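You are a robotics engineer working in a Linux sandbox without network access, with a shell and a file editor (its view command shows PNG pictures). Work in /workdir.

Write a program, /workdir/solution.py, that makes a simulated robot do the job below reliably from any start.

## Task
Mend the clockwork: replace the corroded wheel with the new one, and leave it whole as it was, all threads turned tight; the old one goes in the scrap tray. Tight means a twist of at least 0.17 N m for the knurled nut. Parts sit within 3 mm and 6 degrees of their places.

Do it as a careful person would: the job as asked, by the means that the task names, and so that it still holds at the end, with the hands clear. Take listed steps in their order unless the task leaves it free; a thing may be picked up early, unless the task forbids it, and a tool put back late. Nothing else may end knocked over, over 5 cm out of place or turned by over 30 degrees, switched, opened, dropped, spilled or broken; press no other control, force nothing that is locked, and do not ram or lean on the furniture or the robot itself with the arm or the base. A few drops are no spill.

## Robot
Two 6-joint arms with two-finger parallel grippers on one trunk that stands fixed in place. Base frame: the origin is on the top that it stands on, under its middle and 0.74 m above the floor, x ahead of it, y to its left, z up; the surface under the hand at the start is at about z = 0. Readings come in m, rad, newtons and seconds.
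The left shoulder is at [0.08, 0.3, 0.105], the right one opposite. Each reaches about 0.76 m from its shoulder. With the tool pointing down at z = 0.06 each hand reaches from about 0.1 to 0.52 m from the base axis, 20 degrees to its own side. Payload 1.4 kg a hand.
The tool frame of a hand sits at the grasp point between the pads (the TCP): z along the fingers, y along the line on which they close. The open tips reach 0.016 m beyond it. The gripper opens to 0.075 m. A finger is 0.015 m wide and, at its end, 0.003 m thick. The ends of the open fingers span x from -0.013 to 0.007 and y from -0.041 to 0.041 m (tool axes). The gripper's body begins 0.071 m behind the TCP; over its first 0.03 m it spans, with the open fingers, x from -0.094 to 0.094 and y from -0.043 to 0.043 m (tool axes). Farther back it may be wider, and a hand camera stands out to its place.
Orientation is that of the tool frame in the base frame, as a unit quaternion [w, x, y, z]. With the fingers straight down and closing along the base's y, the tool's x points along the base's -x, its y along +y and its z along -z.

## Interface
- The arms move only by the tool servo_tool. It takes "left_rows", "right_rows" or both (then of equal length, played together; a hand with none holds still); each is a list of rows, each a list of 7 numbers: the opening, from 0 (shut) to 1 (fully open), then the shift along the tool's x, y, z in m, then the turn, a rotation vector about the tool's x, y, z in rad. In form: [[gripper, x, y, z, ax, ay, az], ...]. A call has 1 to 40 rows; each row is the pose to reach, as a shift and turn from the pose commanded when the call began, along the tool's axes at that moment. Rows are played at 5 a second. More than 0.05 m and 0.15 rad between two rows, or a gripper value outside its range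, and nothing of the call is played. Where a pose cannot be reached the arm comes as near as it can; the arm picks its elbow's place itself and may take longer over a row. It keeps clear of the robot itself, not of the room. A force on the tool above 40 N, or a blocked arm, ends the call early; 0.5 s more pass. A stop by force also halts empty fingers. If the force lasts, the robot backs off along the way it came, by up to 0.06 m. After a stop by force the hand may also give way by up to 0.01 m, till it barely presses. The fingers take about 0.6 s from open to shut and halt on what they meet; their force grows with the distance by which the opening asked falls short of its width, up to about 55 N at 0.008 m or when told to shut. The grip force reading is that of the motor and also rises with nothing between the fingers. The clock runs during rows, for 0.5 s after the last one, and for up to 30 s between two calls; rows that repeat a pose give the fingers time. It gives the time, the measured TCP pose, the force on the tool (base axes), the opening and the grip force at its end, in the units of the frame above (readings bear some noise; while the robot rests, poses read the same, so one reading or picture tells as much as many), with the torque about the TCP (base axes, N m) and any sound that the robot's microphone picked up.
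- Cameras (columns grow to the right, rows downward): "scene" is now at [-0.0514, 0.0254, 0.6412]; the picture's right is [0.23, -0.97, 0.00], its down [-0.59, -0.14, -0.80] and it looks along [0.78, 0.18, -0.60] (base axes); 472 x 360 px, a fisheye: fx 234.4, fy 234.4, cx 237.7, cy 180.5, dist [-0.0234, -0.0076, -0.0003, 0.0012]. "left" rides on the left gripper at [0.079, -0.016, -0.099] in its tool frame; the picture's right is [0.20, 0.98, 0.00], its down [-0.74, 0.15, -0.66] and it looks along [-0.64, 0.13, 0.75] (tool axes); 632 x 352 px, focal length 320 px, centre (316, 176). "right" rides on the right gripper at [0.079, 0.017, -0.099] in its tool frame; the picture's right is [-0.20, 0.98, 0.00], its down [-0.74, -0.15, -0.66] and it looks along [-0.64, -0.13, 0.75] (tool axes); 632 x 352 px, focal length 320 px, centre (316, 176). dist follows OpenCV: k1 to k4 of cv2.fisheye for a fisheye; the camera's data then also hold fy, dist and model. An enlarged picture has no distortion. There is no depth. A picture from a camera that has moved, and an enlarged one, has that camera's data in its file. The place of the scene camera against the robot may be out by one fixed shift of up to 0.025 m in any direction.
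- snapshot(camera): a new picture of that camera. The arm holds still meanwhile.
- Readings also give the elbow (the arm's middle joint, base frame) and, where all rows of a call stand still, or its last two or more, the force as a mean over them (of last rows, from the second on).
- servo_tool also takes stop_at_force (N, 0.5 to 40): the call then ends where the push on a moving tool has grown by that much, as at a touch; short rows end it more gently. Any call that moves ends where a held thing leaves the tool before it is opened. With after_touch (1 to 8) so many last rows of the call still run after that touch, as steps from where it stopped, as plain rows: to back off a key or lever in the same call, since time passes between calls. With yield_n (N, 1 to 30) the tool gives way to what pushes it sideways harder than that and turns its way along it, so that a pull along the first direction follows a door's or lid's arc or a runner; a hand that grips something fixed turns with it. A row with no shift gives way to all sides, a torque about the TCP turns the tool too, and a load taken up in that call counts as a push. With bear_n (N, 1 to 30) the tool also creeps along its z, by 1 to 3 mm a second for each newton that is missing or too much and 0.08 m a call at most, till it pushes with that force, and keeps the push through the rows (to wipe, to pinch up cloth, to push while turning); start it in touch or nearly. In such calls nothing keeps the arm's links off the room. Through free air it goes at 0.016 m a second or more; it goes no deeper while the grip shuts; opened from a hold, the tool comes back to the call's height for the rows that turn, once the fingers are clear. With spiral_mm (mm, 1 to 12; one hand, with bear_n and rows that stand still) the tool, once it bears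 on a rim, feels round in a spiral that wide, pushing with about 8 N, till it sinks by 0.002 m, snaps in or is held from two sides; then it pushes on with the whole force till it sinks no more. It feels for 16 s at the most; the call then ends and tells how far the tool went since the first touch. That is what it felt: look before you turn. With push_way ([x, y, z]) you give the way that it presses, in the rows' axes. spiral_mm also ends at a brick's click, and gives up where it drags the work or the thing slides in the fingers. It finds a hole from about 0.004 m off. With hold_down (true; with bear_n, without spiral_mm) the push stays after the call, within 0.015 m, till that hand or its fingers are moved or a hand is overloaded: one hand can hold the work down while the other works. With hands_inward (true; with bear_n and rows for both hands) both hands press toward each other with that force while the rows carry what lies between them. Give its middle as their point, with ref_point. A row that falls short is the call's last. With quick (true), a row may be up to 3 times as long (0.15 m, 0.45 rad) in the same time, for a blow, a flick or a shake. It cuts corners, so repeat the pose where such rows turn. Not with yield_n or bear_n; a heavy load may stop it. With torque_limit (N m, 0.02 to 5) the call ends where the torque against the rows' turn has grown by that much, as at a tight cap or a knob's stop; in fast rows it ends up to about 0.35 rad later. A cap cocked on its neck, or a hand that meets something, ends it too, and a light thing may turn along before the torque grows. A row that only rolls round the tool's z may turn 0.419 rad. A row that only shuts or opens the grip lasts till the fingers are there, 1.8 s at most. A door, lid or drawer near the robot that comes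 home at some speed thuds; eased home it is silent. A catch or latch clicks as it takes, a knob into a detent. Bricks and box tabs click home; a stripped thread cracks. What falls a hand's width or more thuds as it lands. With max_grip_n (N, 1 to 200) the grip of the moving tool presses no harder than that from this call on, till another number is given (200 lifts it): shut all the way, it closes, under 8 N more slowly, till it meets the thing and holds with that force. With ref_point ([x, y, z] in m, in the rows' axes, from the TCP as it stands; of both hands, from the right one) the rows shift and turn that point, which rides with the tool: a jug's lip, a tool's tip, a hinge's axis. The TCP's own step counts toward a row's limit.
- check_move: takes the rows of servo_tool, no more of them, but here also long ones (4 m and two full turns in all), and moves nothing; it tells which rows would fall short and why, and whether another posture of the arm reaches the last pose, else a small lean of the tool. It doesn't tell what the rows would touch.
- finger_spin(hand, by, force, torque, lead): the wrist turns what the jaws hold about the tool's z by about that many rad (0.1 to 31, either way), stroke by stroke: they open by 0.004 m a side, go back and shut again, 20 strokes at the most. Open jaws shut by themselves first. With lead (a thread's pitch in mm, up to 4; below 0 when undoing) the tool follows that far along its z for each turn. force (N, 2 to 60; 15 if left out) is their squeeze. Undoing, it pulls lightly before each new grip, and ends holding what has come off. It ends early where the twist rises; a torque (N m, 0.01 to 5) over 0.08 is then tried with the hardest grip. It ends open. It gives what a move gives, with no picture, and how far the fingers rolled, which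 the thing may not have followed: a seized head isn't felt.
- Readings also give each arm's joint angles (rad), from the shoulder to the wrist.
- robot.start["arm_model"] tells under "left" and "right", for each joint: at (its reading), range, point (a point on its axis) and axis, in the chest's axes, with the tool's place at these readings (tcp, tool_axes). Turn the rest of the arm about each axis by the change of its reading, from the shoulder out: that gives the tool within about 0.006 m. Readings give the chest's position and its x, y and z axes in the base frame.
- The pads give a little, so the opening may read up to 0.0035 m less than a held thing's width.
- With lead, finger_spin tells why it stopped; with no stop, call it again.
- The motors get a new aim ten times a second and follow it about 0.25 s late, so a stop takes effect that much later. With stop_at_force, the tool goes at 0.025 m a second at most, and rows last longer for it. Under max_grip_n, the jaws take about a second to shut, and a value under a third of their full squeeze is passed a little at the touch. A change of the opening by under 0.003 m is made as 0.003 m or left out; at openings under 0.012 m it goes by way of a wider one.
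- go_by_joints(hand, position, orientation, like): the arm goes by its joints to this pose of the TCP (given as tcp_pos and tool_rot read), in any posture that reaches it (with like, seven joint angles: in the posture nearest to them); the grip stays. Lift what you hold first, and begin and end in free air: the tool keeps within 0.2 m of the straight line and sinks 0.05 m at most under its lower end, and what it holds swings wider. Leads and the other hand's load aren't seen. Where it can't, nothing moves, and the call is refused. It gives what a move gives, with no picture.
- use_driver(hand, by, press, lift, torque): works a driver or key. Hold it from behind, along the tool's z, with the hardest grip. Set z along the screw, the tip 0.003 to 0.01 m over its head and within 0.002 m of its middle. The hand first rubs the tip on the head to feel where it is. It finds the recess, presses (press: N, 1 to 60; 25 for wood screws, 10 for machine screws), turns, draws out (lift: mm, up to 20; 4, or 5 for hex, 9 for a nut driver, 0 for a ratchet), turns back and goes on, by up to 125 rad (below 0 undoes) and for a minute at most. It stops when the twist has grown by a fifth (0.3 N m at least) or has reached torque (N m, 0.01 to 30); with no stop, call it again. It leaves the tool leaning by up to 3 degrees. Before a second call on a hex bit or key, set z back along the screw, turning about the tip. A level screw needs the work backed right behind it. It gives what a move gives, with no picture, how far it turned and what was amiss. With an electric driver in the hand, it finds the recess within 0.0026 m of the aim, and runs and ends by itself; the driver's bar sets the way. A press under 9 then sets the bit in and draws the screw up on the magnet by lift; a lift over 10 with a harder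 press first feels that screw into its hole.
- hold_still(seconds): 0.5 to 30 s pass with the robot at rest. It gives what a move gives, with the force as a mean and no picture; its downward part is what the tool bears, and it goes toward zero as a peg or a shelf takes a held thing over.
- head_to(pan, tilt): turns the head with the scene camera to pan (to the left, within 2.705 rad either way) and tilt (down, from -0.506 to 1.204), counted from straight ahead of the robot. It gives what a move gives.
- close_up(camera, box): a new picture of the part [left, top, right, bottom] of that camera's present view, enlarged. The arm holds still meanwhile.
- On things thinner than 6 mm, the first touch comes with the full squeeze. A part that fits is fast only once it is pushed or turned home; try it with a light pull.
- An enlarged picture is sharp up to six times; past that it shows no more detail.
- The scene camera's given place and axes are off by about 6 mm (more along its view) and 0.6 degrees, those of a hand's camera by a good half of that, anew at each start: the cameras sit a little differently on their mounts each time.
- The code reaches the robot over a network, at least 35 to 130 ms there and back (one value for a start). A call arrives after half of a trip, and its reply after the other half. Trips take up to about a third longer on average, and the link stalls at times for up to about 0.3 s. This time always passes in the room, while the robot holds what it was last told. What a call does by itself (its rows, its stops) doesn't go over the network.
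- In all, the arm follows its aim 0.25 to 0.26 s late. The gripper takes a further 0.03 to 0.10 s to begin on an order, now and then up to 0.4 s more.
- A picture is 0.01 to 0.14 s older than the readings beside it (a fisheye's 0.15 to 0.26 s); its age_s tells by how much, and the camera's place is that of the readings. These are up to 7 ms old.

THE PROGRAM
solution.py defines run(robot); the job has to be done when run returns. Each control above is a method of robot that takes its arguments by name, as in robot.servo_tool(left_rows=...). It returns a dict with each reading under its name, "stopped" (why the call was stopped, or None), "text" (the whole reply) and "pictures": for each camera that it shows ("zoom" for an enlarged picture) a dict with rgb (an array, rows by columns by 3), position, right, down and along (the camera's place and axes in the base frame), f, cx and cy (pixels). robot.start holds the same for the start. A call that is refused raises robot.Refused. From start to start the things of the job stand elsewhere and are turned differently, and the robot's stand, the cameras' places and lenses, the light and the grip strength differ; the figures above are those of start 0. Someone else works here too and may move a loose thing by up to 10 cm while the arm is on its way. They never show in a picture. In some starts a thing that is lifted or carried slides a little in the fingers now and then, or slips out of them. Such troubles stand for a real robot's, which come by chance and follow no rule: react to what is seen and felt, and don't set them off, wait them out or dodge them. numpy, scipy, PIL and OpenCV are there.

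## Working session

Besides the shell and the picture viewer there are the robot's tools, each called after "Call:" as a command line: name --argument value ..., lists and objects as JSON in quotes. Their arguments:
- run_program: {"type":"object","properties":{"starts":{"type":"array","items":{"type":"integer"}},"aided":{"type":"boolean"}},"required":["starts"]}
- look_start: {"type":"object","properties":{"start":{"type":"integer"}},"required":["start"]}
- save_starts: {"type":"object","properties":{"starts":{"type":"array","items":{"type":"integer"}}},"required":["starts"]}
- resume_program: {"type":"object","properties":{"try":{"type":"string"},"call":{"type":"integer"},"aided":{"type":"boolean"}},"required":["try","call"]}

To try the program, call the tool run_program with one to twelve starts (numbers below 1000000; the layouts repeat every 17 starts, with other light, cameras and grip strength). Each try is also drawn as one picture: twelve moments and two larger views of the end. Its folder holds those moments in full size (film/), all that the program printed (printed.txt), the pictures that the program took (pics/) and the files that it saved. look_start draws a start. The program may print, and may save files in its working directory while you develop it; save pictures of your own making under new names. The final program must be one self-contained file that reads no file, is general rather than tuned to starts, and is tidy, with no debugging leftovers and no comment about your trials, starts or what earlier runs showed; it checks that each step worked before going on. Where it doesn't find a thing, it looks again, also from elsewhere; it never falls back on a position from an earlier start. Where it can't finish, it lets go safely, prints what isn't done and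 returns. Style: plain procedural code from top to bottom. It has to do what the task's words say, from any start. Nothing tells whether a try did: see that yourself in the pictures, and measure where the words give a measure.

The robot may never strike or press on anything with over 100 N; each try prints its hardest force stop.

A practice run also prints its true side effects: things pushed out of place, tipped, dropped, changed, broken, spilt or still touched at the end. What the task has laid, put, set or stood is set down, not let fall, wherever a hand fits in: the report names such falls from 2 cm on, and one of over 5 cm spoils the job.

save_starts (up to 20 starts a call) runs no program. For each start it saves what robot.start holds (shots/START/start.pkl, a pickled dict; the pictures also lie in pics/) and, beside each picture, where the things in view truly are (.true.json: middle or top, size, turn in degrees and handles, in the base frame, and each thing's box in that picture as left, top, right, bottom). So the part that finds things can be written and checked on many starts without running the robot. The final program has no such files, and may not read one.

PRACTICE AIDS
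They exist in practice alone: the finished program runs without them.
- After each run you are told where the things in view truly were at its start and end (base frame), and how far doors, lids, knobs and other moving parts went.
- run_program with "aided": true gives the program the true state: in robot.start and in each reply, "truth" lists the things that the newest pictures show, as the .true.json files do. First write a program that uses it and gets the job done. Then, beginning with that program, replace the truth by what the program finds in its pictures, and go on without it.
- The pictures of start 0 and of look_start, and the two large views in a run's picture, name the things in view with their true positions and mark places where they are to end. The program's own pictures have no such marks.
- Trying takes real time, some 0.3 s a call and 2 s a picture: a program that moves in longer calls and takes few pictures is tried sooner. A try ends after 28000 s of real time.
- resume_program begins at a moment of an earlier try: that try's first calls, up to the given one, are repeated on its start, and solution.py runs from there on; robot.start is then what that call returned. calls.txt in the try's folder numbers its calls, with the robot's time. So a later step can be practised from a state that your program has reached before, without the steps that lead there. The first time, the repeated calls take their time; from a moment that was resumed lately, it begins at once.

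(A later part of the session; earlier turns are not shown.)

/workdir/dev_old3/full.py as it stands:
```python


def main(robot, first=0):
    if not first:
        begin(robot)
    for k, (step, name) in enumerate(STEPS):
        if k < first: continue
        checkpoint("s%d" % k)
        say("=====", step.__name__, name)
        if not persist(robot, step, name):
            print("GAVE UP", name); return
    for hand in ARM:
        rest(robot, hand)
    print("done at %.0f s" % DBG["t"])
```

```bash
cd /workdir/dev; wc -l *.py; cat mk
```

```text
   320 arm.py
    21 ba0.py
    45 ba1.py
    51 ba2.py
    69 ba3.py
    40 base.py
    73 dbg.py
    31 e1.py
    69 e10.py
    18 e11.py
    43 e12.py
    38 e13.py
    51 e14.py
    38 e15.py
    34 e2.py
    23 e3.py
    22 e4.py
    26 e5.py
    30 e6.py
    36 e7.py
    18 e8.py
    23 e9.py
     8 ed.py
     8 err.py
    27 err2.py
    57 fing.py
    84 fit.py
    20 full.py
    18 inj.py
   735 job.py
    34 kin.py
     7 lg.py
    11 mont.py
    25 ph.py
   310 plan.py
   138 scene.py
    98 shapes.py
    18 t_aud.py
    14 t_d.py
    25 t_diff.py
    12 t_false.py
    13 t_hand.py
    15 t_nut.py
    36 t_nut2.py
     6 t_nut3.py
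    15 t_nut4.py
    20 t_nut5.py
     8 t_one.py
    25 t_plan.py
    14 t_reach.py
    21 t_scene.py
    14 t_set.py
    24 t_spot.py
     9 t_top.py
    15 t_under.py
    14 util.py
   175 vis.py
  3192 total
#!/bin/sh
cd /workdir/dev; cat vis.py fit.py shapes.py arm.py scene.py plan.py job.py dbg.py $1 > ../solution.py; python3 -m py_compile ../solution.py
```

```bash
cd /workdir/dev; cat job.py
```

```text
# ---------------------------------------------------------------- going about

def other_hand(hand):
    return "right" if hand == "left" else "left"


def rise(robot, hand):
    W = true_tool(hand)
    if W[2, 3] < TRAVEL_Z - 0.006:
        move(robot, hand, need(overhead(hand, W, margin=0.0), "there is no way up"))


def rest(robot, hand):
    """Fold an arm out to its side."""
    if not ARM[hand]["resting"]:
        rise(robot, hand)
        way = 1.4 * ARM[hand]["side"]
        x, y = ARM[hand]["point"][0][:2] + 0.19 * np.array([np.cos(way), np.sin(way)])
        reply = swing(robot, hand, pointing((x, y, 0.155), way))
        if ARM[hand]["adrift"]:
            hold_here(robot, hand, reply)
        ARM[hand]["resting"] = True


def make_way(robot, hand):
    rest(robot, other_hand(hand))
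    rise(robot, hand)


def travel(robot, hand, W, width=None, z=TRAVEL_Z):
    """Bring the tool over the pose W, with the other arm out of the way."""
    make_way(robot, hand)
    swing(robot, hand, need(overhead(hand, W, z, 0.02), "it is out of reach"), width)


def lag(hand):
    """How far the tool is from where it was sent, which tells how hard it presses."""
    return (ARM[hand]["read"] - ARM[hand]["aim"])[:3, 3]


def creep(robot, hand, W, step=0.03):
    """A straight move that has to end without pressing hard on anything."""
    move(robot, hand, W, step)
    need(np.linalg.norm(lag(hand)) < 0.016, "something is in the way")


def nudge(robot, hand, shift, turn=(0, 0, 0), about=(0, 0, 0), step=0.03):
    """Send the tool on from where it was last sent, by a shift and a turn about a point."""
    D = frame(np.add(about, shift), rot(turn)) @ frame(np.negative(about))
    creep(robot, hand, D @ true_tool(hand, ARM[hand]["aim"]), step)


def ease(robot, hand):
    """Take back most of the push and twist with which the tool bears on something."""
    arm = ARM[hand]
    play(robot, hand, between(arm["aim"], arm["aim"] @ twist(0.65 * untwist(inv(arm["aim"]) @ arm["read"]))))


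def trim(robot, hand, W):
    """Make up for what the soft arm falls short of the pose W."""
    for _ in range(3):
        short = (W - true_tool(hand))[:3, 3]
        if not 0.001 < np.linalg.norm(short) < 0.008 or np.linalg.norm(lag(hand)) > 0.007:
            break
        nudge(robot, hand, 0.8 * short)
    need(np.linalg.norm((W - true_tool(hand))[:3, 3]) < 0.0055, "the fingers do not get round it")


# ---------------------------------------------------------------- searching

def holder(name):
    return next((hand for hand, (held, _) in WORLD["held"].items() if held == name), None)


def placed(name):
    return name in WORLD["loose"] or name in WORLD["fitted"]


def whereabouts(name):
    return WORLD["loose"][name] if name in WORLD["loose"] else WORLD["stand"] @ WORLD["fitted"][name]


def note(name, P):
    """Keep in mind where a part was seen, fitted or loose. P is None if it was not seen."""
    WORLD["loose"].pop(name, None)
    WORLD["fitted"].pop(name, None)
    WORLD["done"].discard(name)
    WORLD["last seen"][name] = need(P, "it is not where it was")[:3, 3]
    B = inv(WORLD["stand"]) @ P
    up = B[2, 3] - SEAT[name][2]
    true = B[2, 2] > 0.99 and (name != "bridge" or B[0, 0] > 0.99)
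    if true and np.linalg.norm(B[:2, 3] - SEAT[name][:2]) < 0.003 and abs(up) < 0.003 + THREAD * (name in NUTS):
        WORLD["fitted"][name] = raised(flat(*SEAT[name], yaw_of(B)), max(up, 0) * (name in NUTS))
    else:
        WORLD["loose"][name] = P


def head_zoom(robot, point, size):
    pic = WORLD["lens"]
    Q = apply(inv(WORLD["head"] @ view_of(pic)["pose"]), point)
    half = max(pic["f"] * size / 2 / np.linalg.norm(Q), 30)
    u = unit(Q[:2]) * np.arccos(unit(Q)[2]) * pic["f"] + (pic["cx"], pic["cy"])
    u = np.clip(u, half, np.array(pic["rgb"].shape[1::-1]) - half)
    box = [float(x) for x in (*(u - half), *(u + half))]
    view = view_of(robot.close_up(camera="scene", box=box)["pictures"]["zoom"])
    view["pose"] = WORLD["head"] @ view["pose"]
    return view


def survey(robot, pan):
    """With both arms out of the way, enlarged pictures of the whole table."""
    for hand in ARM:
        rest(robot, hand)
    robot.head_to(pan=pan, tilt=0.95)
    WORLD["lens"] = robot.snapshot(camera="scene")["pictures"]["scene"]
    return [head_zoom(robot, (x, y, 0), 0.43) for x in (0.19, 0.39) for y in (-0.33, 0.03, 0.39)]


def check_fitted(view, T):
    """Give up for lost the parts that do not show in their places on the stand, which is at T in the camera's frame."""
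    for name in {*WORLD["fitted"]} - {"barrel"}:
        part = SHAPE[name]["plain"] if name in NUTS else SHAPE[name]
        found = fit(view, [(part, np.eye(4))], T @ WORLD["fitted"][name], spread(0.0006, (1, 1, 2)),
                    [(other, T @ B) for other, B in movement_parts(name)[1:]], 2, SHAPE[name]["turns"])
        say("audit", name, "%.2f" % found["score"], found["count"])
        if found["score"] < 0.25 and found["count"] > 0.4 * len(part["edges"]):
            WORLD["last seen"][name] = whereabouts(name)[:3, 3]
            WORLD["done"].discard(name)
            del WORLD["fitted"][name]


def find_stand(robot, views):
    """Find the stand, and from its size in the picture how high the head's camera truly is."""
    E = [oblong(0.0999, 0.0499, 0.0267, 16, 8), oblong(0.1101, 0.0598, 0.0215, 12, 6)]
    if "bridge" in WORLD["fitted"]:
        E += [oblong(0.0999, 0.0119, 0.085, 12, 1), ring(0.026, 0.098, n=20)]
    for x, y, yaw in scan(views, np.vstack(E), np.arange(0, np.pi, 0.04), 3):
        view = head_zoom(robot, (x, y, 0.05), 0.27)
        T0 = inv(view["pose"]) @ flat(x, y, 0, yaw)
        found = fit(view, movement_parts(), T0, along_ray(T0, 0.018, spread(0.005, (0.8, 0.8, 2.5))), tries=24, turns=(0, np.pi))
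        trace("head stand", "", view, found, movement_parts(), (), T0)
        if found["score"] > (0.45 if WORLD["stand"] is None else 0.36):
            S = view["pose"] @ found["pose"]
            if WORLD["stand"] is None:
                WORLD["head"] = raised(WORLD["head"], -S[2, 3])
                for view in views:
                    view["pose"] = raised(view["pose"], -S[2, 3])
            S = flat(*S[:2, 3], 0, yaw_of(S))
            if WORLD["stand"] is None or np.abs(untwist(inv(WORLD["stand"]) @ S) / (1, 1, 1, 1, 1, 5)).max() > 0.003:
                WORLD["stand"] = S
            check_fitted(view, found["pose"])
            return True
    return False


def overlook(robot):
    """Look over the table for the stand, the tray and the bare places. Returns the pictures."""
    for pan in (0.0, 0.3, -0.3):
        views = survey(robot, pan)
        tray = tray_in(views) if find_stand(robot, views) else None
        if tray is not None:
            WORLD.update(tray=tray, bare=bare_table(views), doubt=False)
            WORLD.setdefault("at first", top_view(views, 0.008))
            return views
    raise Mishap("the stand or the scrap tray is nowhere to be seen")


def is_corroded(view, name, T):
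    u = np.round(pixels(view, apply(T, ring(0.85 * SHAPE[name]["radius"], 0.01)[:, :3]))).astype(int)
    u = np.clip(u, 0, np.array(view["free"].shape[::-1]) - 1)
    r, g, _ = np.median(view["rgb"][u[:, 1], u[:, 0]], 0)
    return g > 1.15 * r


def find_spare(robot, views):
    """The pose of the new wheel if the head sees it stand on the table, else None."""
    best = (0.45, None)
    for x, y, _ in scan(views, ring(SHAPE["new wheel"]["radius"] - 0.001, 0.011), [0], 8):
        view = head_zoom(robot, (x, y, 0.01), field("new wheel"))
        T0 = inv(view["pose"]) @ flat(x, y, 0)
        found = fit_part(view, "new wheel", T0, along_ray(T0, 0.008, spread(0.002, (6, 6, 4))), tries=12)
        if found["score"] > best[0] and not is_corroded(view, "new wheel", found["pose"]):
            best = (found["score"], view["pose"] @ found["pose"])
        if best[0] > 0.6:
            break
    return best[1]


def identify(robot, hand, name, point, up):
    """The pose of a part that lies any way up near a point, as this hand sees it, or None."""
    wide = look(robot, hand, point, 0.3 if name == "bridge" else field(name) + 0.09)
    camera = camera_pose(hand, wide)
    up, others = camera[:3, :3].T @ up, fitted_parts(camera, name)
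    known = [apply(inv(camera) @ whereabouts(other), MIDDLE[:3, 3]) for other in {*WORLD["loose"], *NUTS} - {name} if placed(other)]
    tried = []
    for draft in drafts(wide, name, apply(inv(camera), point), up, (0.93, 1.04, 1.17, 1.32, 1.5), others, 6, 2):
        p = apply(draft["pose"], MIDDLE[:3, 3])
        if draft["even"] < 0.2 or len(tried) > 2 or any(np.linalg.norm(unit(q) - unit(p)) * p[2] < 0.013 for q in tried + known):
            continue
        tried.append(p)
        view = wide if name == "bridge" else look(robot, hand, apply(camera, p), 1.1 * field(name))
        fits = [detailed(view, name, close["pose"], others)
                for close in drafts(view, name, p, up, (0.9, 0.95, 1, 1.05, 1.1), others, 2, 8)[:6]]
        best = max(fits, key=lambda found: found["even"] * faces(name, found["pose"]))["pose"]
        found = max((detailed(view, name, T, others) for T in (best, best @ FLIP)), key=lambda found: found["even"])
        trace("id %.2f " % found["even"] + name, hand, view, found, [(SHAPE[name], np.eye(4))], others, draft["pose"])
        if (found["score"] > 0.48 and found["even"] > (0.52 if "wheel" in name else 0.35) and faces(name, found["pose"])
                and (name == "bridge" or is_corroded(view, name, found["pose"]) == (name == "old wheel"))):
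            return camera @ found["pose"]
    return None


def examine(robot, name, point):
    """Bring a hand's camera to a point on the table and look for a part there. Its pose, or None."""
    for hand, W in vantages(point):
        meet_stand(robot, hand)
        make_way(robot, hand)
        if passable(robot, hand, [W], 0.075):
            swing(robot, hand, W, 0.075)
            P = identify(robot, hand, name, point, (0, 0, 1))
            return P if P is not None and -0.025 < lowest(name, P) < (0.11 if on_stand(P) else 0.05) else None
    return None


def search(robot, name):
    """Look for a part where the table has changed and where it was last, and now and then all over the table."""
    views = overlook(robot)
    P = None if name in WORLD["last seen"] else find_spare(robot, views)
    last = WORLD["last seen"].get(name, WORLD["stand"][:3, 3])
    suspects = changes(top_view(views, 0.008), WORLD["at first"], ~WORLD["bare"] & ~under_parts(0.012))
    all_over = [np.array(p) for p in product((0.15, 0.27, 0.39, 0.51), np.arange(-0.6, 0.7, 0.15))]
    say("search", name, "last", last, "suspects", np.round(suspects, 3).tolist())
    for places in (suspects, [last[:2]], all_over * (WORLD["attempt"] % 4 == 3)):
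        for x, y in sorted(places, key=lambda p: np.linalg.norm(p - last[:2])):
            P = examine(robot, name, np.array([x, y, 0.015])) if P is None else P
    note(name, need(P, "it is nowhere to be seen"))
    say("found", name, untwist(P), "stand", untwist(WORLD["stand"]), "tray", WORLD["tray"][:2, 3])


# ---------------------------------------------------------------- taking and setting down

def meet_stand(robot, hand):
    """Let a hand that has not seen the stand yet have a look at the whole of it, if it is near enough."""
    S = WORLD["stand"]
    out = from_base(hand, S[:3, 3])
    if not ARM[hand]["known"] and np.linalg.norm(out) < 0.58:
        yaw = yaw_of(S) + np.pi / 2
        yaw += np.pi * (np.cos(yaw - bearing(hand, S[:3, 3])) < 0)
        p = S[:2, 3] - 0.035 * np.array([np.cos(yaw), np.sin(yaw)]) - unit(out) * max(np.linalg.norm(out) - 0.4, 0)
        travel(robot, hand, pointing((*p, 0), yaw), None, 0.16)
        check_stand(robot, hand)


def check_stand(robot, hand, view=None):
    WORLD["doubt"] = not sight_stand(hand, view or look(robot, hand))
    need(not WORLD["doubt"], "the stand is not where it was")


def reach_fitted(robot, hand, name, W):
    """Bring the open fingers round a part of the movement."""
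    meet_stand(robot, hand)
    travel(robot, hand, W, opening(name))
    check_stand(robot, hand)
    creep(robot, hand, raised(W, 0.018))
    check_stand(robot, hand)
    creep(robot, hand, W, 0.01)
    check_stand(robot, hand)
    trim(robot, hand, W)


def close_in(robot, hand, name, P, W):
    """Bring the open fingers to the pose W round the part at P, following it by eye. Returns where it is."""
    for shift, tilt, back, step in ((0.012, 5, 0.045, 0.02), (0.003, 3, 0.02, 0.02), (0.002, 2, 0.0, 0.01), (0.002, 2, 0.0, None)):
        seen = sight_part(robot, hand, name, P, shift, tilt)
        if not holder(name):
            note(name, seen)
        R = tipping(P[:3, 2], need(seen, "it is not where it was")[:3, 2])
        if name == "bridge":
            R = rot(seen[:3, 2] * wrapped(2 * yaw_of(inv(frame(R=R) @ P) @ seen)) / 2) @ R
        W, P = frame(seen[:3, 3], R if step else None) @ frame(-P[:3, 3]) @ W, seen
        if step:
            creep(robot, hand, backed(W, back), step)
    trim(robot, hand, W)
    return P


def draw_off(robot, hand):
    """Raise a held part straight up till it is free of its pin or of the table."""
    name, B = WORLD["held"][hand]
    W = true_tool(hand)
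    up = min(clearance(name, W @ B) + 0.003, TRAVEL_Z - W[2, 3])
    if up > 0:
        move(robot, hand, raised(W, up), 0.01)


def squeezed(hand, name, P):
    """The pose in the tool's frame of a part that stood at P, once the fingers have pushed it to their middle."""
    B = inv(true_tool(hand)) @ P
    pads = np.array([0, 0, SHAPE[name]["pads"][int(B[2, 2] > 0)]])
    return frame(apply(B, pads) * (1, 0, 1), tipping(B[:3, 2], unit(B[:3, 2] * (1, 0, 1))) @ B[:3, :3]) @ frame(-pads)


def lift(robot, hand, name, P):
    """Shut the fingers on the part at P and lift it."""
    set_grip(robot, hand, 0)
    WORLD["loose"].pop(name, None)
    WORLD["fitted"].pop(name, None)
    WORLD["held"][hand] = name, squeezed(hand, name, P)
    state(hand, "shut on " + name)
    need(gripping(hand), "it is not in the fingers")
    draw_off(robot, hand)
    sight_held(robot, hand)
    rise(robot, hand)
    return hand


def take(robot, name):
    """Pick a part up with the handiest grip that the robot can get to. Returns the hand."""
    P = whereabouts(name)
    for hand, W in islice(grips(name, P), 80):
        meet_stand(robot, hand)
        make_way(robot, hand)
        if passable(robot, hand, [overhead(hand, W), raised(W, 0.03), W], opening(name)):
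            say("take", name, hand, untwist(inv(W) @ P), "aside %.2f" % wrapped(heading(W) - bearing(hand, P[:3, 3])))
            if name in WORLD["fitted"]:
                reach_fitted(robot, hand, name, W)
                return lift(robot, hand, name, P)
            travel(robot, hand, W, opening(name))
            if true_tool(hand)[:3, 2] @ W[:3, 2] < 0.985 or W[2, 2] > -0.93:
                creep(robot, hand, need(overhead(hand, backed(W, 0.08), backed(W, 0.08)[2, 3]), "it is out of reach"))
< truncated lines 333-385 >
...ot, hand, (0, 0, min(0.025, 0.132 - true_tool(hand)[2, 3])), step=0.013)
    return P


def set_down(robot, hand, P):
    """Stand the held part at P on the table or in the tray."""
    name, B = WORLD["held"][hand]
    travel(robot, hand, need(tool_for(hand, name, P, B), "the place is out of reach"))
    sight_held(robot, hand, False)
    W = need(tool_for(hand, name, P, WORLD["held"][hand][1], 0.02), "the place is out of reach")
    creep(robot, hand, raised(W, 0.03))
    creep(robot, hand, raised(W, -0.004), 0.007)
    for _ in range(6):
        state(hand, "down")
        if lag(hand)[2] > 0.005:
            break
        nudge(robot, hand, (0, 0, -0.003))
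    need(lag(hand)[2] > 0.004, "there is nothing to stand it on")
    P = let_go(robot, hand)
    note(name, sight_part(robot, hand, name, P, 0.003, 3))
    say("set down", name, untwist(WORLD["loose"][name]))


def park(robot, name):
    """Stand a part upright on the bare table."""
    hand = in_hand(robot, name)
    set_down(robot, hand, free_place(hand))


def fetch(robot, name):
    """Get a part into a hand that can bring it to where it belongs, by way of the table if need be."""
    for _ in range(4):
        hand = in_hand(robot, name)
        if suits(hand, name, WORLD["held"][hand][1], 0.04):
            return hand
        park(robot, name)
    raise Mishap("no hand can bring it there")


def scrap(robot, name):
    """Lay a wheel in the scrap tray."""
    hand, tray = fetch(robot, name), WORLD["tray"]
    way = bearing(hand, tray[:3, 3])
    travel(robot, hand, pointing(apply(flat(*tray[:3, 3], way), (-0.05, -0.13 * ARM[hand]["side"], 0)), way), z=0.15)
    view = look(robot, hand)
    blank(view, apply(inv(ARM[hand]["mount"]) @ WORLD["held"][hand][1], ring(0.032, 0.01)[:, :3]))
    view["pose"] = camera_pose(hand, view)
    seen = tray_in([view])
    say("tray", tray[:2, 3], None if seen is None else seen[:2, 3]); cv2.imwrite("tray.jpg", top_view([view], 0.016)[::-1, ::-1, ::-1])
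    WORLD["doubt"] = seen is None or np.linalg.norm((seen - tray)[:3, 3]) > 0.035
    need(not WORLD["doubt"], "the tray is not where it was")
    set_down(robot, hand, seen)
    P = WORLD["loose"][name]
    need(np.linalg.norm((P - seen)[:2, 3]) < 0.025 and P[2, 2] > 0.98, "it does not lie flat in the tray")
    WORLD["done"].add(name)


# ---------------------------------------------------------------- fitting a part on its pins

def shrunk(v, by):
    return unit(v) * max(np.linalg.norm(v) - by, 0)


def misfit(hand, goal):
    """Where the held part is, the level shift and the turn that put it over the goal, and how far its holes are off."""
    name, B = WORLD["held"][hand]
    now = true_tool(hand) @ B
    shift = (goal - now)[:3, 3] * (1, 1, 0)
    turn = np.r_[shrunk(np.cross(now[:3, 2], (0, 0, 1))[:2], 0.012), yaw_of(inv(now) @ goal) * (name == "bridge")]
    return now[:3, 3], shift, turn, np.linalg.norm(shift) + 0.07 * abs(turn[2]) + 0.03 * np.linalg.norm(turn[:2])


def watch(robot, hand):
    view = sight_held(robot, hand)
    check_stand(robot, hand, view if WORLD["held"][hand][0] == "bridge" else None)


def thread_on(robot, hand):
    """Lower the held part, steering by the pictures, till its pins have entered it."""
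    name, B = WORLD["held"][hand]
    meet_stand(robot, hand)
    travel(robot, hand, need(tool_for(hand, name, seat(name), B), "its seat is out of reach"))
    watch(robot, hand)
    B, pin = WORLD["held"][hand][1], SHAPE[name]["pin"]
    W = need(tool_for(hand, name, seat(name), B, 0.02), "its seat is out of reach")
    goal = W @ B
    creep(robot, hand, raised(W, pin + 0.011), 0.02)
    free, blocked, middle = lag(hand)[2], 0, goal
    for _ in range(30):
        watch(robot, hand)
        p, shift, turn, off = misfit(hand, goal)
        above = p[2] - goal[2, 3] - pin
        say("thread", name, "above %.1f off %.1f" % (above * 1e3, off * 1e3), (shift[:2] * 1e3).round(1), np.degrees(turn).round(1), "lag", (lag(hand) * 1e3).round(1))
        need(off < 0.02, "it has shifted in the fingers")
        if above < -0.003:
            need(off < 0.003, "it went down beside its pin")
            return goal
        if above < 0.001 and lag(hand)[2] > free + 0.0045 or above < 0.005 and lag(hand)[2] > free + 0.007:
            blocked += 1
            drop = (0.0, 0.002, -0.012)[(blocked - 1) % 3]
            if drop < 0:
                way = heading(W) + (0, np.pi, np.pi / 2, -np.pi / 2)[(blocked // 3 - 1) % 4] + np.pi * (above > 0)
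                goal = frame((0.0012 * np.cos(way), 0.0012 * np.sin(way), 0)) @ middle
        elif above < -0.0014 and off < 0.003:
            nudge(robot, hand, (0, 0, -0.004), step=0.003)
            continue
        elif off < 0.0009:
            drop = np.clip(above - 0.002, 0.004, 0.006)
        else:
            drop = np.clip(above - 0.003, 0.0, 0.005)
        nudge(robot, hand, 0.8 * shift - (0, 0, drop), 0.8 * turn, p, step=0.003)
        for _ in range(4 if off > 0.0009 or above > drop else 0):
            p, shift, turn, off = misfit(hand, goal)
            if off > 0.0005 and np.linalg.norm(lag(hand)[:2]) < 0.007:
                nudge(robot, hand, shift, turn, p)
    raise Mishap("it does not go on")


def put_on(robot, hand):
    """Slide the held wheel or bridge down onto its seat."""
    name = WORLD["held"][hand][0]
    goal = thread_on(robot, hand)
    for _ in range(3):
        height = (true_tool(hand) @ WORLD["held"][hand][1] - goal)[2, 3]
        nudge(robot, hand, (0, 0, lag(hand)[2] - height - 0.006), step=0.004)
        watch(robot, hand)
        state(hand, "pressed")
        if (true_tool(hand) @ WORLD["held"][hand][1] - goal)[2, 3] < 0.0015:
            break
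    P = let_go(robot, hand)
    WORLD["fitted"][name] = inv(WORLD["stand"]) @ P
    sight_stand(hand, look(robot, hand))
    P = sight_part(robot, hand, name, P, 0.002, 2)
    note(name, P)
    say("seated", name, ((inv(seat(name)) @ P)[:3, 3] * 1e3).round(1), np.degrees(P[:2, 2]).round(1))
    need(name in WORLD["fitted"], "it is not on its seat")


# ---------------------------------------------------------------- the nuts

def arc(hand, name, lean, a, b, rise_a, rise_b, step):
    """Tool poses that turn a nut from the heading a to the heading b."""
    n = max(1, int(np.ceil(abs(b - a) / step)))
    poses = [nut_pose(name, a + (b - a) * t, lean, rise_a + (rise_b - rise_a) * t) for t in np.arange(1, n + 1) / n]
    return [forward(hand, need(joints_for(hand, W, -0.03), "it is out of reach"))[0] for W in poses]


def heading_now(hand, name):
    ahead = bearing(hand, seat(name)[:3, 3])
    return ahead + wrapped(heading(true_tool(hand, ARM[hand]["aim"])) - ahead)


def stroke(robot, hand, name, lean, a, b, rise_a, rise_b, grip):
    """Open, go back to the heading a, shut to the width grip, and turn the nut to the heading b."""
    back = arc(hand, name, lean, heading_now(hand, name), a, rise_a, rise_a, 0.42)
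    turn = arc(hand, name, lean, a, b, rise_a, rise_b, 0.42) if a != b else []
    grips = [0.035 / 0.075] * (len(back) + 2) + [grip / 0.075] * (len(turn) + 1)
    play(robot, hand, [ARM[hand]["aim"]] + back + back[-1:] * 2 + turn, grips, quick=True)


def nut_height(robot, hand, name, guess):
    """How far a nut on or over its stud stands above its seat."""
    WORLD["fitted"][name] = raised(frame(SEAT[name]), guess)
    sight_stand(hand, look(robot, hand))
    P = raised(seat(name), guess)
    view = look(robot, hand, apply(P, (0, 0, 0.01)), field(name) + 0.006)
    camera = camera_pose(hand, view)
    for aside, tries in ((0.0006, 6), (0.002, 30)):
        found = fit_part(view, name, inv(camera) @ P, spread(np.array([aside, aside, 0.003]), 1000 * aside + 0.4), tries=tries)
        if found["score"] > 0.5:
            break
    WORLD["last seen"][name] = P[:3, 3]
    if found["score"] < 0.3:
        note(name, None)
    say("nut", ((camera @ found["pose"] - seat(name))[:3, 3] * 1e3).round(1))
    return (camera @ found["pose"] - seat(name))[2, 3]


def reach_nut(robot, name):
    """Bring the open fingers round a nut on its stud. Returns the hand, its lean and the ends of its strokes."""
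    hand, lean, _, _ = nut_grip(name)
    WORLD["done"].discard(name)
    P = WORLD["stand"] @ WORLD["fitted"][name]
    reach_fitted(robot, hand, name, need(tool_for(hand, name, P, usual_hold(name, lean)), "it is out of reach"))
    return nut_grip(name, [hand])


def unscrew(robot, name):
    """Turn a nut off its stud and lift it away."""
    hand, lean, a, b = reach_nut(robot, name)
    height = nut_height(robot, hand, name, WORLD["fitted"][name][2, 3] - SEAT[name][2])
    for _ in range(30):
        up = min(height, THREAD)
        stroke(robot, hand, name, lean, a, b, up, up + 0.003, 0.0)
        height += PITCH * (b - a) / (2 * np.pi)
        state(hand, "height %.1f" % (height * 1e3))
        need(ARM[hand]["width"] > 0.02, "the fingers came off it")
        if height > THREAD + 0.0003:
            nudge(robot, hand, (0, 0, 0.006))
            state(hand, "pull")
            height = nut_height(robot, hand, name, THREAD + 0.003)
            if height > THREAD + 0.002:
                return lift(robot, hand, name, raised(seat(name), height))
            nudge(robot, hand, (0, 0, -0.008))
    raise Mishap("it does not come off")


def twist_felt(hand):
    return -ARM[hand]["moment"] @ ARM[hand]["read"][:3, 2]


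def tighten(robot, hand, name, lean, a, b, up):
    """Turn a nut slowly with the full grip till it is tight. False if the stroke ends before that."""
    stroke(robot, hand, name, lean, b, b, up, up, 0.0)
    reply = play(robot, hand, arc(hand, name, lean, b, a + 0.3, up, up, 0.12), torque_limit=0.13)
    way, firm = heading_now(hand, name), 0
    state(hand, "slow to %.2f of %.2f" % (way, a))
    while reply["stopped"] and way > a + 0.1:
        way -= 0.05 if twist_felt(hand) > 0.12 else 0.1
        play(robot, hand, arc(hand, name, lean, way, way, up, up, 1))
        say("torque %.2f lag %.3f" % (twist_felt(hand), rotvec((ARM[hand]["read"] @ inv(ARM[hand]["aim"]))[:3, :3])[2]))
        firm += twist_felt(hand) > 0.32
        if firm > 5 or firm > 1 and twist_felt(hand) > 0.42:
            ease(robot, hand)
            return True
    ease(robot, hand)
    return False


def screw_on(robot, hand):
    """Put the held nut on its stud and turn it tight."""
    name = WORLD["held"][hand][0]
    thread_on(robot, hand)
    nudge(robot, hand, (0, 0, min(lag(hand)[2] - 0.004, 0)))
    ease(robot, hand)
    set_grip(robot, hand, 0.035)
    del WORLD["held"][hand]
    WORLD["fitted"][name] = raised(frame(SEAT[name]), THREAD)
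    turn_home(robot, name, *nut_grip(name, [hand]))


def turn_home(robot, name, hand, lean, a, b):
    """Run a nut down its stud with light strokes, then tighten it."""
    look_from, travel_down = heading_now(hand, name), PITCH * (b - a) / (2 * np.pi)
    height = WORLD["fitted"][name][2, 3] - SEAT[name][2]
    for _ in range(6):
        height = nut_height(robot, hand, name, height)
        if height > THREAD + 0.003:
            note(name, raised(seat(name), height))
            raise Mishap("it has not reached its thread")
        sag = max(-lag(hand)[2], 0)
        for _ in range(int(min(height - 0.0008, 0.0045) / travel_down)):
            stroke(robot, hand, name, lean, b, a, height + sag - 0.001, height + sag - 0.0015 - travel_down, 0.0225)
            height -= travel_down
            state(hand, "fast")
        tight = height < 0.0016 and any(tighten(robot, hand, name, lean, a, b, sag) for _ in range(3))
        stroke(robot, hand, name, lean, look_from, look_from, height + sag, height + sag, 0.035)
        if tight:
            need(nut_height(robot, hand, name, 0.0) < 0.0015, "it binds before it is home")
            WORLD["done"].add(name)
            return
    raise Mishap("it does not get tight")


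# ---------------------------------------------------------------- the job

STACK = ("old wheel", "new wheel", "third wheel", "escape wheel", "bridge", *NUTS)


def take_off(robot, name):
    if name in NUTS and name in WORLD["fitted"]:
        unscrew(robot, name)
    park(robot, name)


def put_back(robot, name):
    if name in WORLD["fitted"]:
        turn_home(robot, name, *reach_nut(robot, name))
    else:
        (screw_on if name in NUTS else put_on)(robot, fetch(robot, name))


def inspect(robot, _):
    overlook(robot)


def not_done():
    """The parts that are not yet as they are to end, in the order in which they are due."""
    return [name for name in STACK if name not in WORLD["done" if name in ("old wheel", *NUTS) else "fitted"]]


def next_step():
    """The step that is due as things now are, and the name of its part."""
    if WORLD["doubt"]:
        return inspect, "movement"
    for name, _ in WORLD["held"].values():
        return park, name
    for name in STACK:
        if not placed(name):
            return search, name
    top_down = [name for name in STACK[::-1] if name in WORLD["fitted"]]
    for name, P in WORLD["loose"].items():
        if on_stand(P):
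            return (take_off, top_down[0]) if buried(name) else (park, name)
    for name in not_done():
        if name not in NUTS and top_down and STACK.index(top_down[0]) > STACK.index(name):
            return take_off, top_down[0]
        return scrap if name == "old wheel" else put_back, name
    return inspect, "whole job"


def free_hands(robot, _):
    """Open fingers that carry nothing, lest they drag what they are shut on, and lift what is held clear."""
    for hand, arm in ARM.items():
        if hand in WORLD["held"] and not gripping(hand):
            WORLD["last seen"][WORLD["held"].pop(hand)[0]] = true_tool(hand)[:3, 3]
        if hand in WORLD["held"]:
            draw_off(robot, hand)
        elif arm["grip"] < 0.35:
            set_grip(robot, hand, max(arm["width"] + 0.012, 0.028))
        if arm["adrift"]:
            rest(robot, hand)


def attempt(robot, step, name):
    """Try a step. If it goes wrong, leave the hands so that any other step can follow, and return False."""
    try:
        step(robot, name)
        return True
    except (Mishap, robot.Refused, np.linalg.LinAlgError) as mishap:
        print(f"{name}: {mishap}")
        say("MISHAP", name, mishap)
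    if step is not free_hands:
        attempt(robot, free_hands, name)
    return False


def withdraw(robot, _):
    """Set down whatever is still held, and fold the arms away."""
    for hand in list(WORLD["held"]):
        set_down(robot, hand, free_place(hand))
    for hand in ARM:
        rest(robot, hand)


def begin(robot):
    WORLD.update({"stand": None, "attempt": 0, "doubt": False, "head": np.eye(4), "loose": {}, "held": {}, "last seen": {}, "done": set(),
                  "fitted": {name: frame(SEAT[name]) for name in SEAT if name != "new wheel"}})
    set_up_arms(robot.start)
    for hand in ARM:
        calibrate_camera(hand, robot.start["pictures"][hand])
```

```bash
cd /workdir/dev; sed -n 325,392p job.py; cat full.py inj.py dbg.py
```

```text
        if passable(robot, hand, [overhead(hand, W), raised(W, 0.03), W], opening(name)):
            say("take", name, hand, untwist(inv(W) @ P), "aside %.2f" % wrapped(heading(W) - bearing(hand, P[:3, 3])))
            if name in WORLD["fitted"]:
                reach_fitted(robot, hand, name, W)
                return lift(robot, hand, name, P)
            travel(robot, hand, W, opening(name))
            if true_tool(hand)[:3, 2] @ W[:3, 2] < 0.985 or W[2, 2] > -0.93:
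                creep(robot, hand, need(overhead(hand, backed(W, 0.08), backed(W, 0.08)[2, 3]), "it is out of reach"))
            return lift(robot, hand, name, close_in(robot, hand, name, P, W))
    raise Mishap("it is out of reach")


def hold_aloft(robot, hand):
    p = np.array([0.24, 0.16 * ARM[hand]["side"], 0])
    travel(robot, hand, pointing(p, bearing(hand, p)), z=0.2)


def hand_over(robot, giver):
    """Pass a part that is held by its underside to the other hand, which takes it by its top. Returns that hand."""
    name, taker = WORLD["held"][giver][0], other_hand(giver)
    meet_stand(robot, taker)
    hold_aloft(robot, giver)
    swing(robot, giver, meeting(giver, taker))
    sight_held(robot, giver)
    P = true_tool(giver) @ WORLD["held"][giver][1]
    try:
        swing(robot, taker, backed(crosswise(name, P), 0.07), opening(name))
        P = need(identify(robot, taker, name, apply(P, MIDDLE[:3, 3]), P[:3, 2]), "the other hand does not see it")
        if P[:3, 2] @ true_tool(taker)[:3, 2] > 0.9:
            WORLD["held"][giver] = name, WORLD["held"][giver][1] @ FLIP
        need(P[:3, 2] @ true_tool(taker)[:3, 2] < -0.9, "it does not face the other hand")
        P = close_in(robot, taker, name, P, crosswise(name, P))
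        set_grip(robot, taker, 0)
        state(taker, "shut on " + name)
        need(abs(ARM[taker]["width"] - SHAPE[name]["width"] + 0.0013) < 0.002, "the other hand misses it")
        WORLD["held"] = {taker: (name, squeezed(taker, name, P))}
    finally:
        empty = giver if taker in WORLD["held"] else taker
        set_grip(robot, empty, opening(name), 2)
        if np.linalg.norm((true_tool(giver) - true_tool(taker))[:3, 3]) < 0.08:
            move(robot, empty, backed(true_tool(empty, ARM[empty]["aim"]), 0.045), 0.015)
    hold_aloft(robot, taker)
    sight_held(robot, taker)
    return taker


def in_hand(robot, name):
    """Get a part into a hand, turning it over if it lies upside down. Returns the hand."""
    hand = holder(name) or take(robot, name)
    return hand_over(robot, hand) if WORLD["held"][hand][1][2, 2] > 0.75 else hand


def let_go(robot, hand):
    """Ease the pressure, open the fingers and draw them up. Returns where the part was left."""
    name, B = WORLD["held"][hand]
    P = true_tool(hand) @ B
    ease(robot, hand)
    set_grip(robot, hand, opening(name))
    del WORLD["held"][hand]
    WORLD["last seen"][name] = P[:3, 3]
    nudge(robot, hand, (0, 0, min(0.025, 0.132 - true_tool(hand)[2, 3])), step=0.013)
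    return P


def set_down(robot, hand, P):
    """Stand the held part at P on the table or in the tray."""
    name, B = WORLD["held"][hand]
    travel(robot, hand, need(tool_for(hand, name, P, B), "the place is out of reach"))


def main(robot, fresh=True):
    if fresh:
        begin(robot)
    tried = Counter()
    while True:
        step, name = next_step()
        WORLD["attempt"] = tried[step, name]
        tried[step, name] += 1
        if WORLD["attempt"] == 12:
            break
        checkpoint("%s_%s" % (step.__name__, name.split()[0]))
        say("=====", step.__name__, name, WORLD["attempt"])
        if attempt(robot, step, name) and next_step() == (step, name) == (inspect, "whole job"):
            break
    for WORLD["attempt"] in range(4):
        if attempt(robot, withdraw, "hands"):
            break
    print("Not done:", ", ".join(not_done())) if not_done() else print("Done.")


_play = play
INJ = {"left": 3, "done": set(), "rng": None, "p": 0.09}


def play(robot, hand, poses, grips=None, **options):
    if INJ["rng"] is None and WORLD.get("stand") is not None:
        INJ["rng"] = np.random.default_rng(int(abs(WORLD["stand"][1, 3]) * 1e7))
    name = WORLD["held"].get(hand, (None,))[0]
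    if name and INJ["left"] and name not in INJ["done"] and len(poses) >= 3 and grips is None and INJ["rng"].random() < INJ["p"] * (2 if options.get("quick") else 0.5):
        k = int(INJ["rng"].integers(1, len(poses)))
        INJ["left"] -= 1; INJ["done"].add(name)
        g = (SHAPE[name]["width"] + 0.008) / 0.075
        _play(robot, hand, poses[:k] + [poses[k]] * 3 + [poses[k]] * 2, [0.0] * k + [g] * 3 + [0.0] * 2, **options)
        print("INJECTED drop of", name, "at", true_tool(hand)[:3, 3].round(3)); say("INJECTED", name, true_tool(hand)[:3, 3])
        raise Mishap("the arm was stopped")
    return _play(robot, hand, poses, grips, **options)


import pickle, time, os
np.set_printoptions(precision=4, suppress=True, linewidth=170)
DBG = {"n": 0, "f": open("trace.txt", "w"), "log": [], "t": 0}


def say(*a):
    print("[%d %.0fs]" % (len(DBG["log"]), DBG["t"]), *a, file=DBG["f"], flush=True)


def trace(tag, hand, view, found, parts, others, T0):
    DBG["n"] += 1
    im = view["rgb"].copy()
    im[view["free"] == 0] = im[view["free"] == 0] // 2 + np.array([0, 0, 50], np.uint8)
    E = seen_edges(view, parts, found["pose"], others)
    for p in pixels(view, apply(found["pose"], E[:, :3])):
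        cv2.circle(im, tuple(np.round(p * 16).astype(int)), 10, (255, 0, 0), -1, cv2.LINE_AA, 4)
    cv2.putText(im, "%s %.2f" % (tag, found["score"]), (3, 28), 0, 0.45, (255, 255, 0), 1)
    cv2.imwrite("v%03d.jpg" % DBG["n"], im[:, :, ::-1], [cv2.IMWRITE_JPEG_QUALITY, 92])
    D = inv(T0) @ found["pose"]
    ref = inv(T0)[:3, 3] + 0.13 * inv(T0)[:3, 2] if tag == "stand" else np.zeros(3)
    say("v%03d" % DBG["n"], tag, hand, "s %.2f n %d" % (found["score"], found["count"]), "d", ((apply(D, ref) - ref) * 1000).round(1), np.degrees(rotvec(D[:3, :3])).round(1))
    pickle.dump({"tag": tag, "hand": hand, "call": len(DBG["log"]), "found": found, "T0": T0, "others": others, "parts": parts, "free": np.packbits(view["free"]),
                 "png": cv2.imencode(".png", view["rgb"])[1], "pic": DBG.get("pic"), "ARM": ARM, "WORLD": WORLD}, open("v%03d.pkl" % DBG["n"], "wb"))


class Log:
    def __init__(s, robot):
        s.r = robot; s.start = robot.start; s.Refused = robot.Refused

    def __getattr__(s, name):
        f = getattr(s.r, name)

        def g(**k):
            t = time.time(); r = f(**k)
            rr = {a: b for a, b in r.items() if a != 'pictures'}
            rr['pictures'] = {c: {a: b for a, b in p.items() if a != 'rgb'} for c, p in r.get('pictures', {}).items()}
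            if rr['pictures']: DBG["pic"] = list(rr['pictures'].values())[0]
            DBG["log"].append((len(DBG["log"]) + 1, name, k, rr, time.time() - t)); DBG["t"] = r.get("time_s", DBG["t"])
            if r["stopped"]: say("STOPPED", name, r["stopped"])
            extra = [l for l in r["text"].split("\n") if not l.startswith(("left_", "right_", "time_s", "chest", "head pan", "left joints", "right joints"))]
            if extra and name not in ("snapshot", "close_up"): say(name, " | ".join(extra))
            return r
        return g


def state(hand, tag=""):
    a = ARM[hand]; W = true_tool(hand)
    say(tag, hand, "stand-frame", (apply(inv(WORLD["stand"]), W[:3, 3]) * 1000).round(1), "lag", ((a["read"] - a["aim"])[:3, 3] * 1000).round(1),
        "tilt", np.degrees(W[:2, 2]).round(1), "q6 %.2f" % a["q"][5], "F", a["force"], "M", a["moment"], "w", a["width"])


def checkpoint(name):
    pickle.dump((ARM, WORLD), open("ck_%d_%s.pkl" % (len(DBG["log"]), name), "wb"))


def restore(path):
    a, w = pickle.load(open(path, "rb")); ARM.update(a); WORLD.update(w)


def run(robot):
    try:
        main(Log(robot))
    finally:
        pickle.dump(DBG["log"], open("log.pkl", "wb"))


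def restore_v(robot, path):
    d = pickle.load(open(path, "rb")); ARM.update(d["ARM"]); WORLD.update(d["WORLD"])
    if "left_tcp_pos" in robot.start:
        take_readings(robot.start)
        for a in ARM.values(): a["aim"] = a["read"]; a["grip"] = a["width"] / 0.075
```

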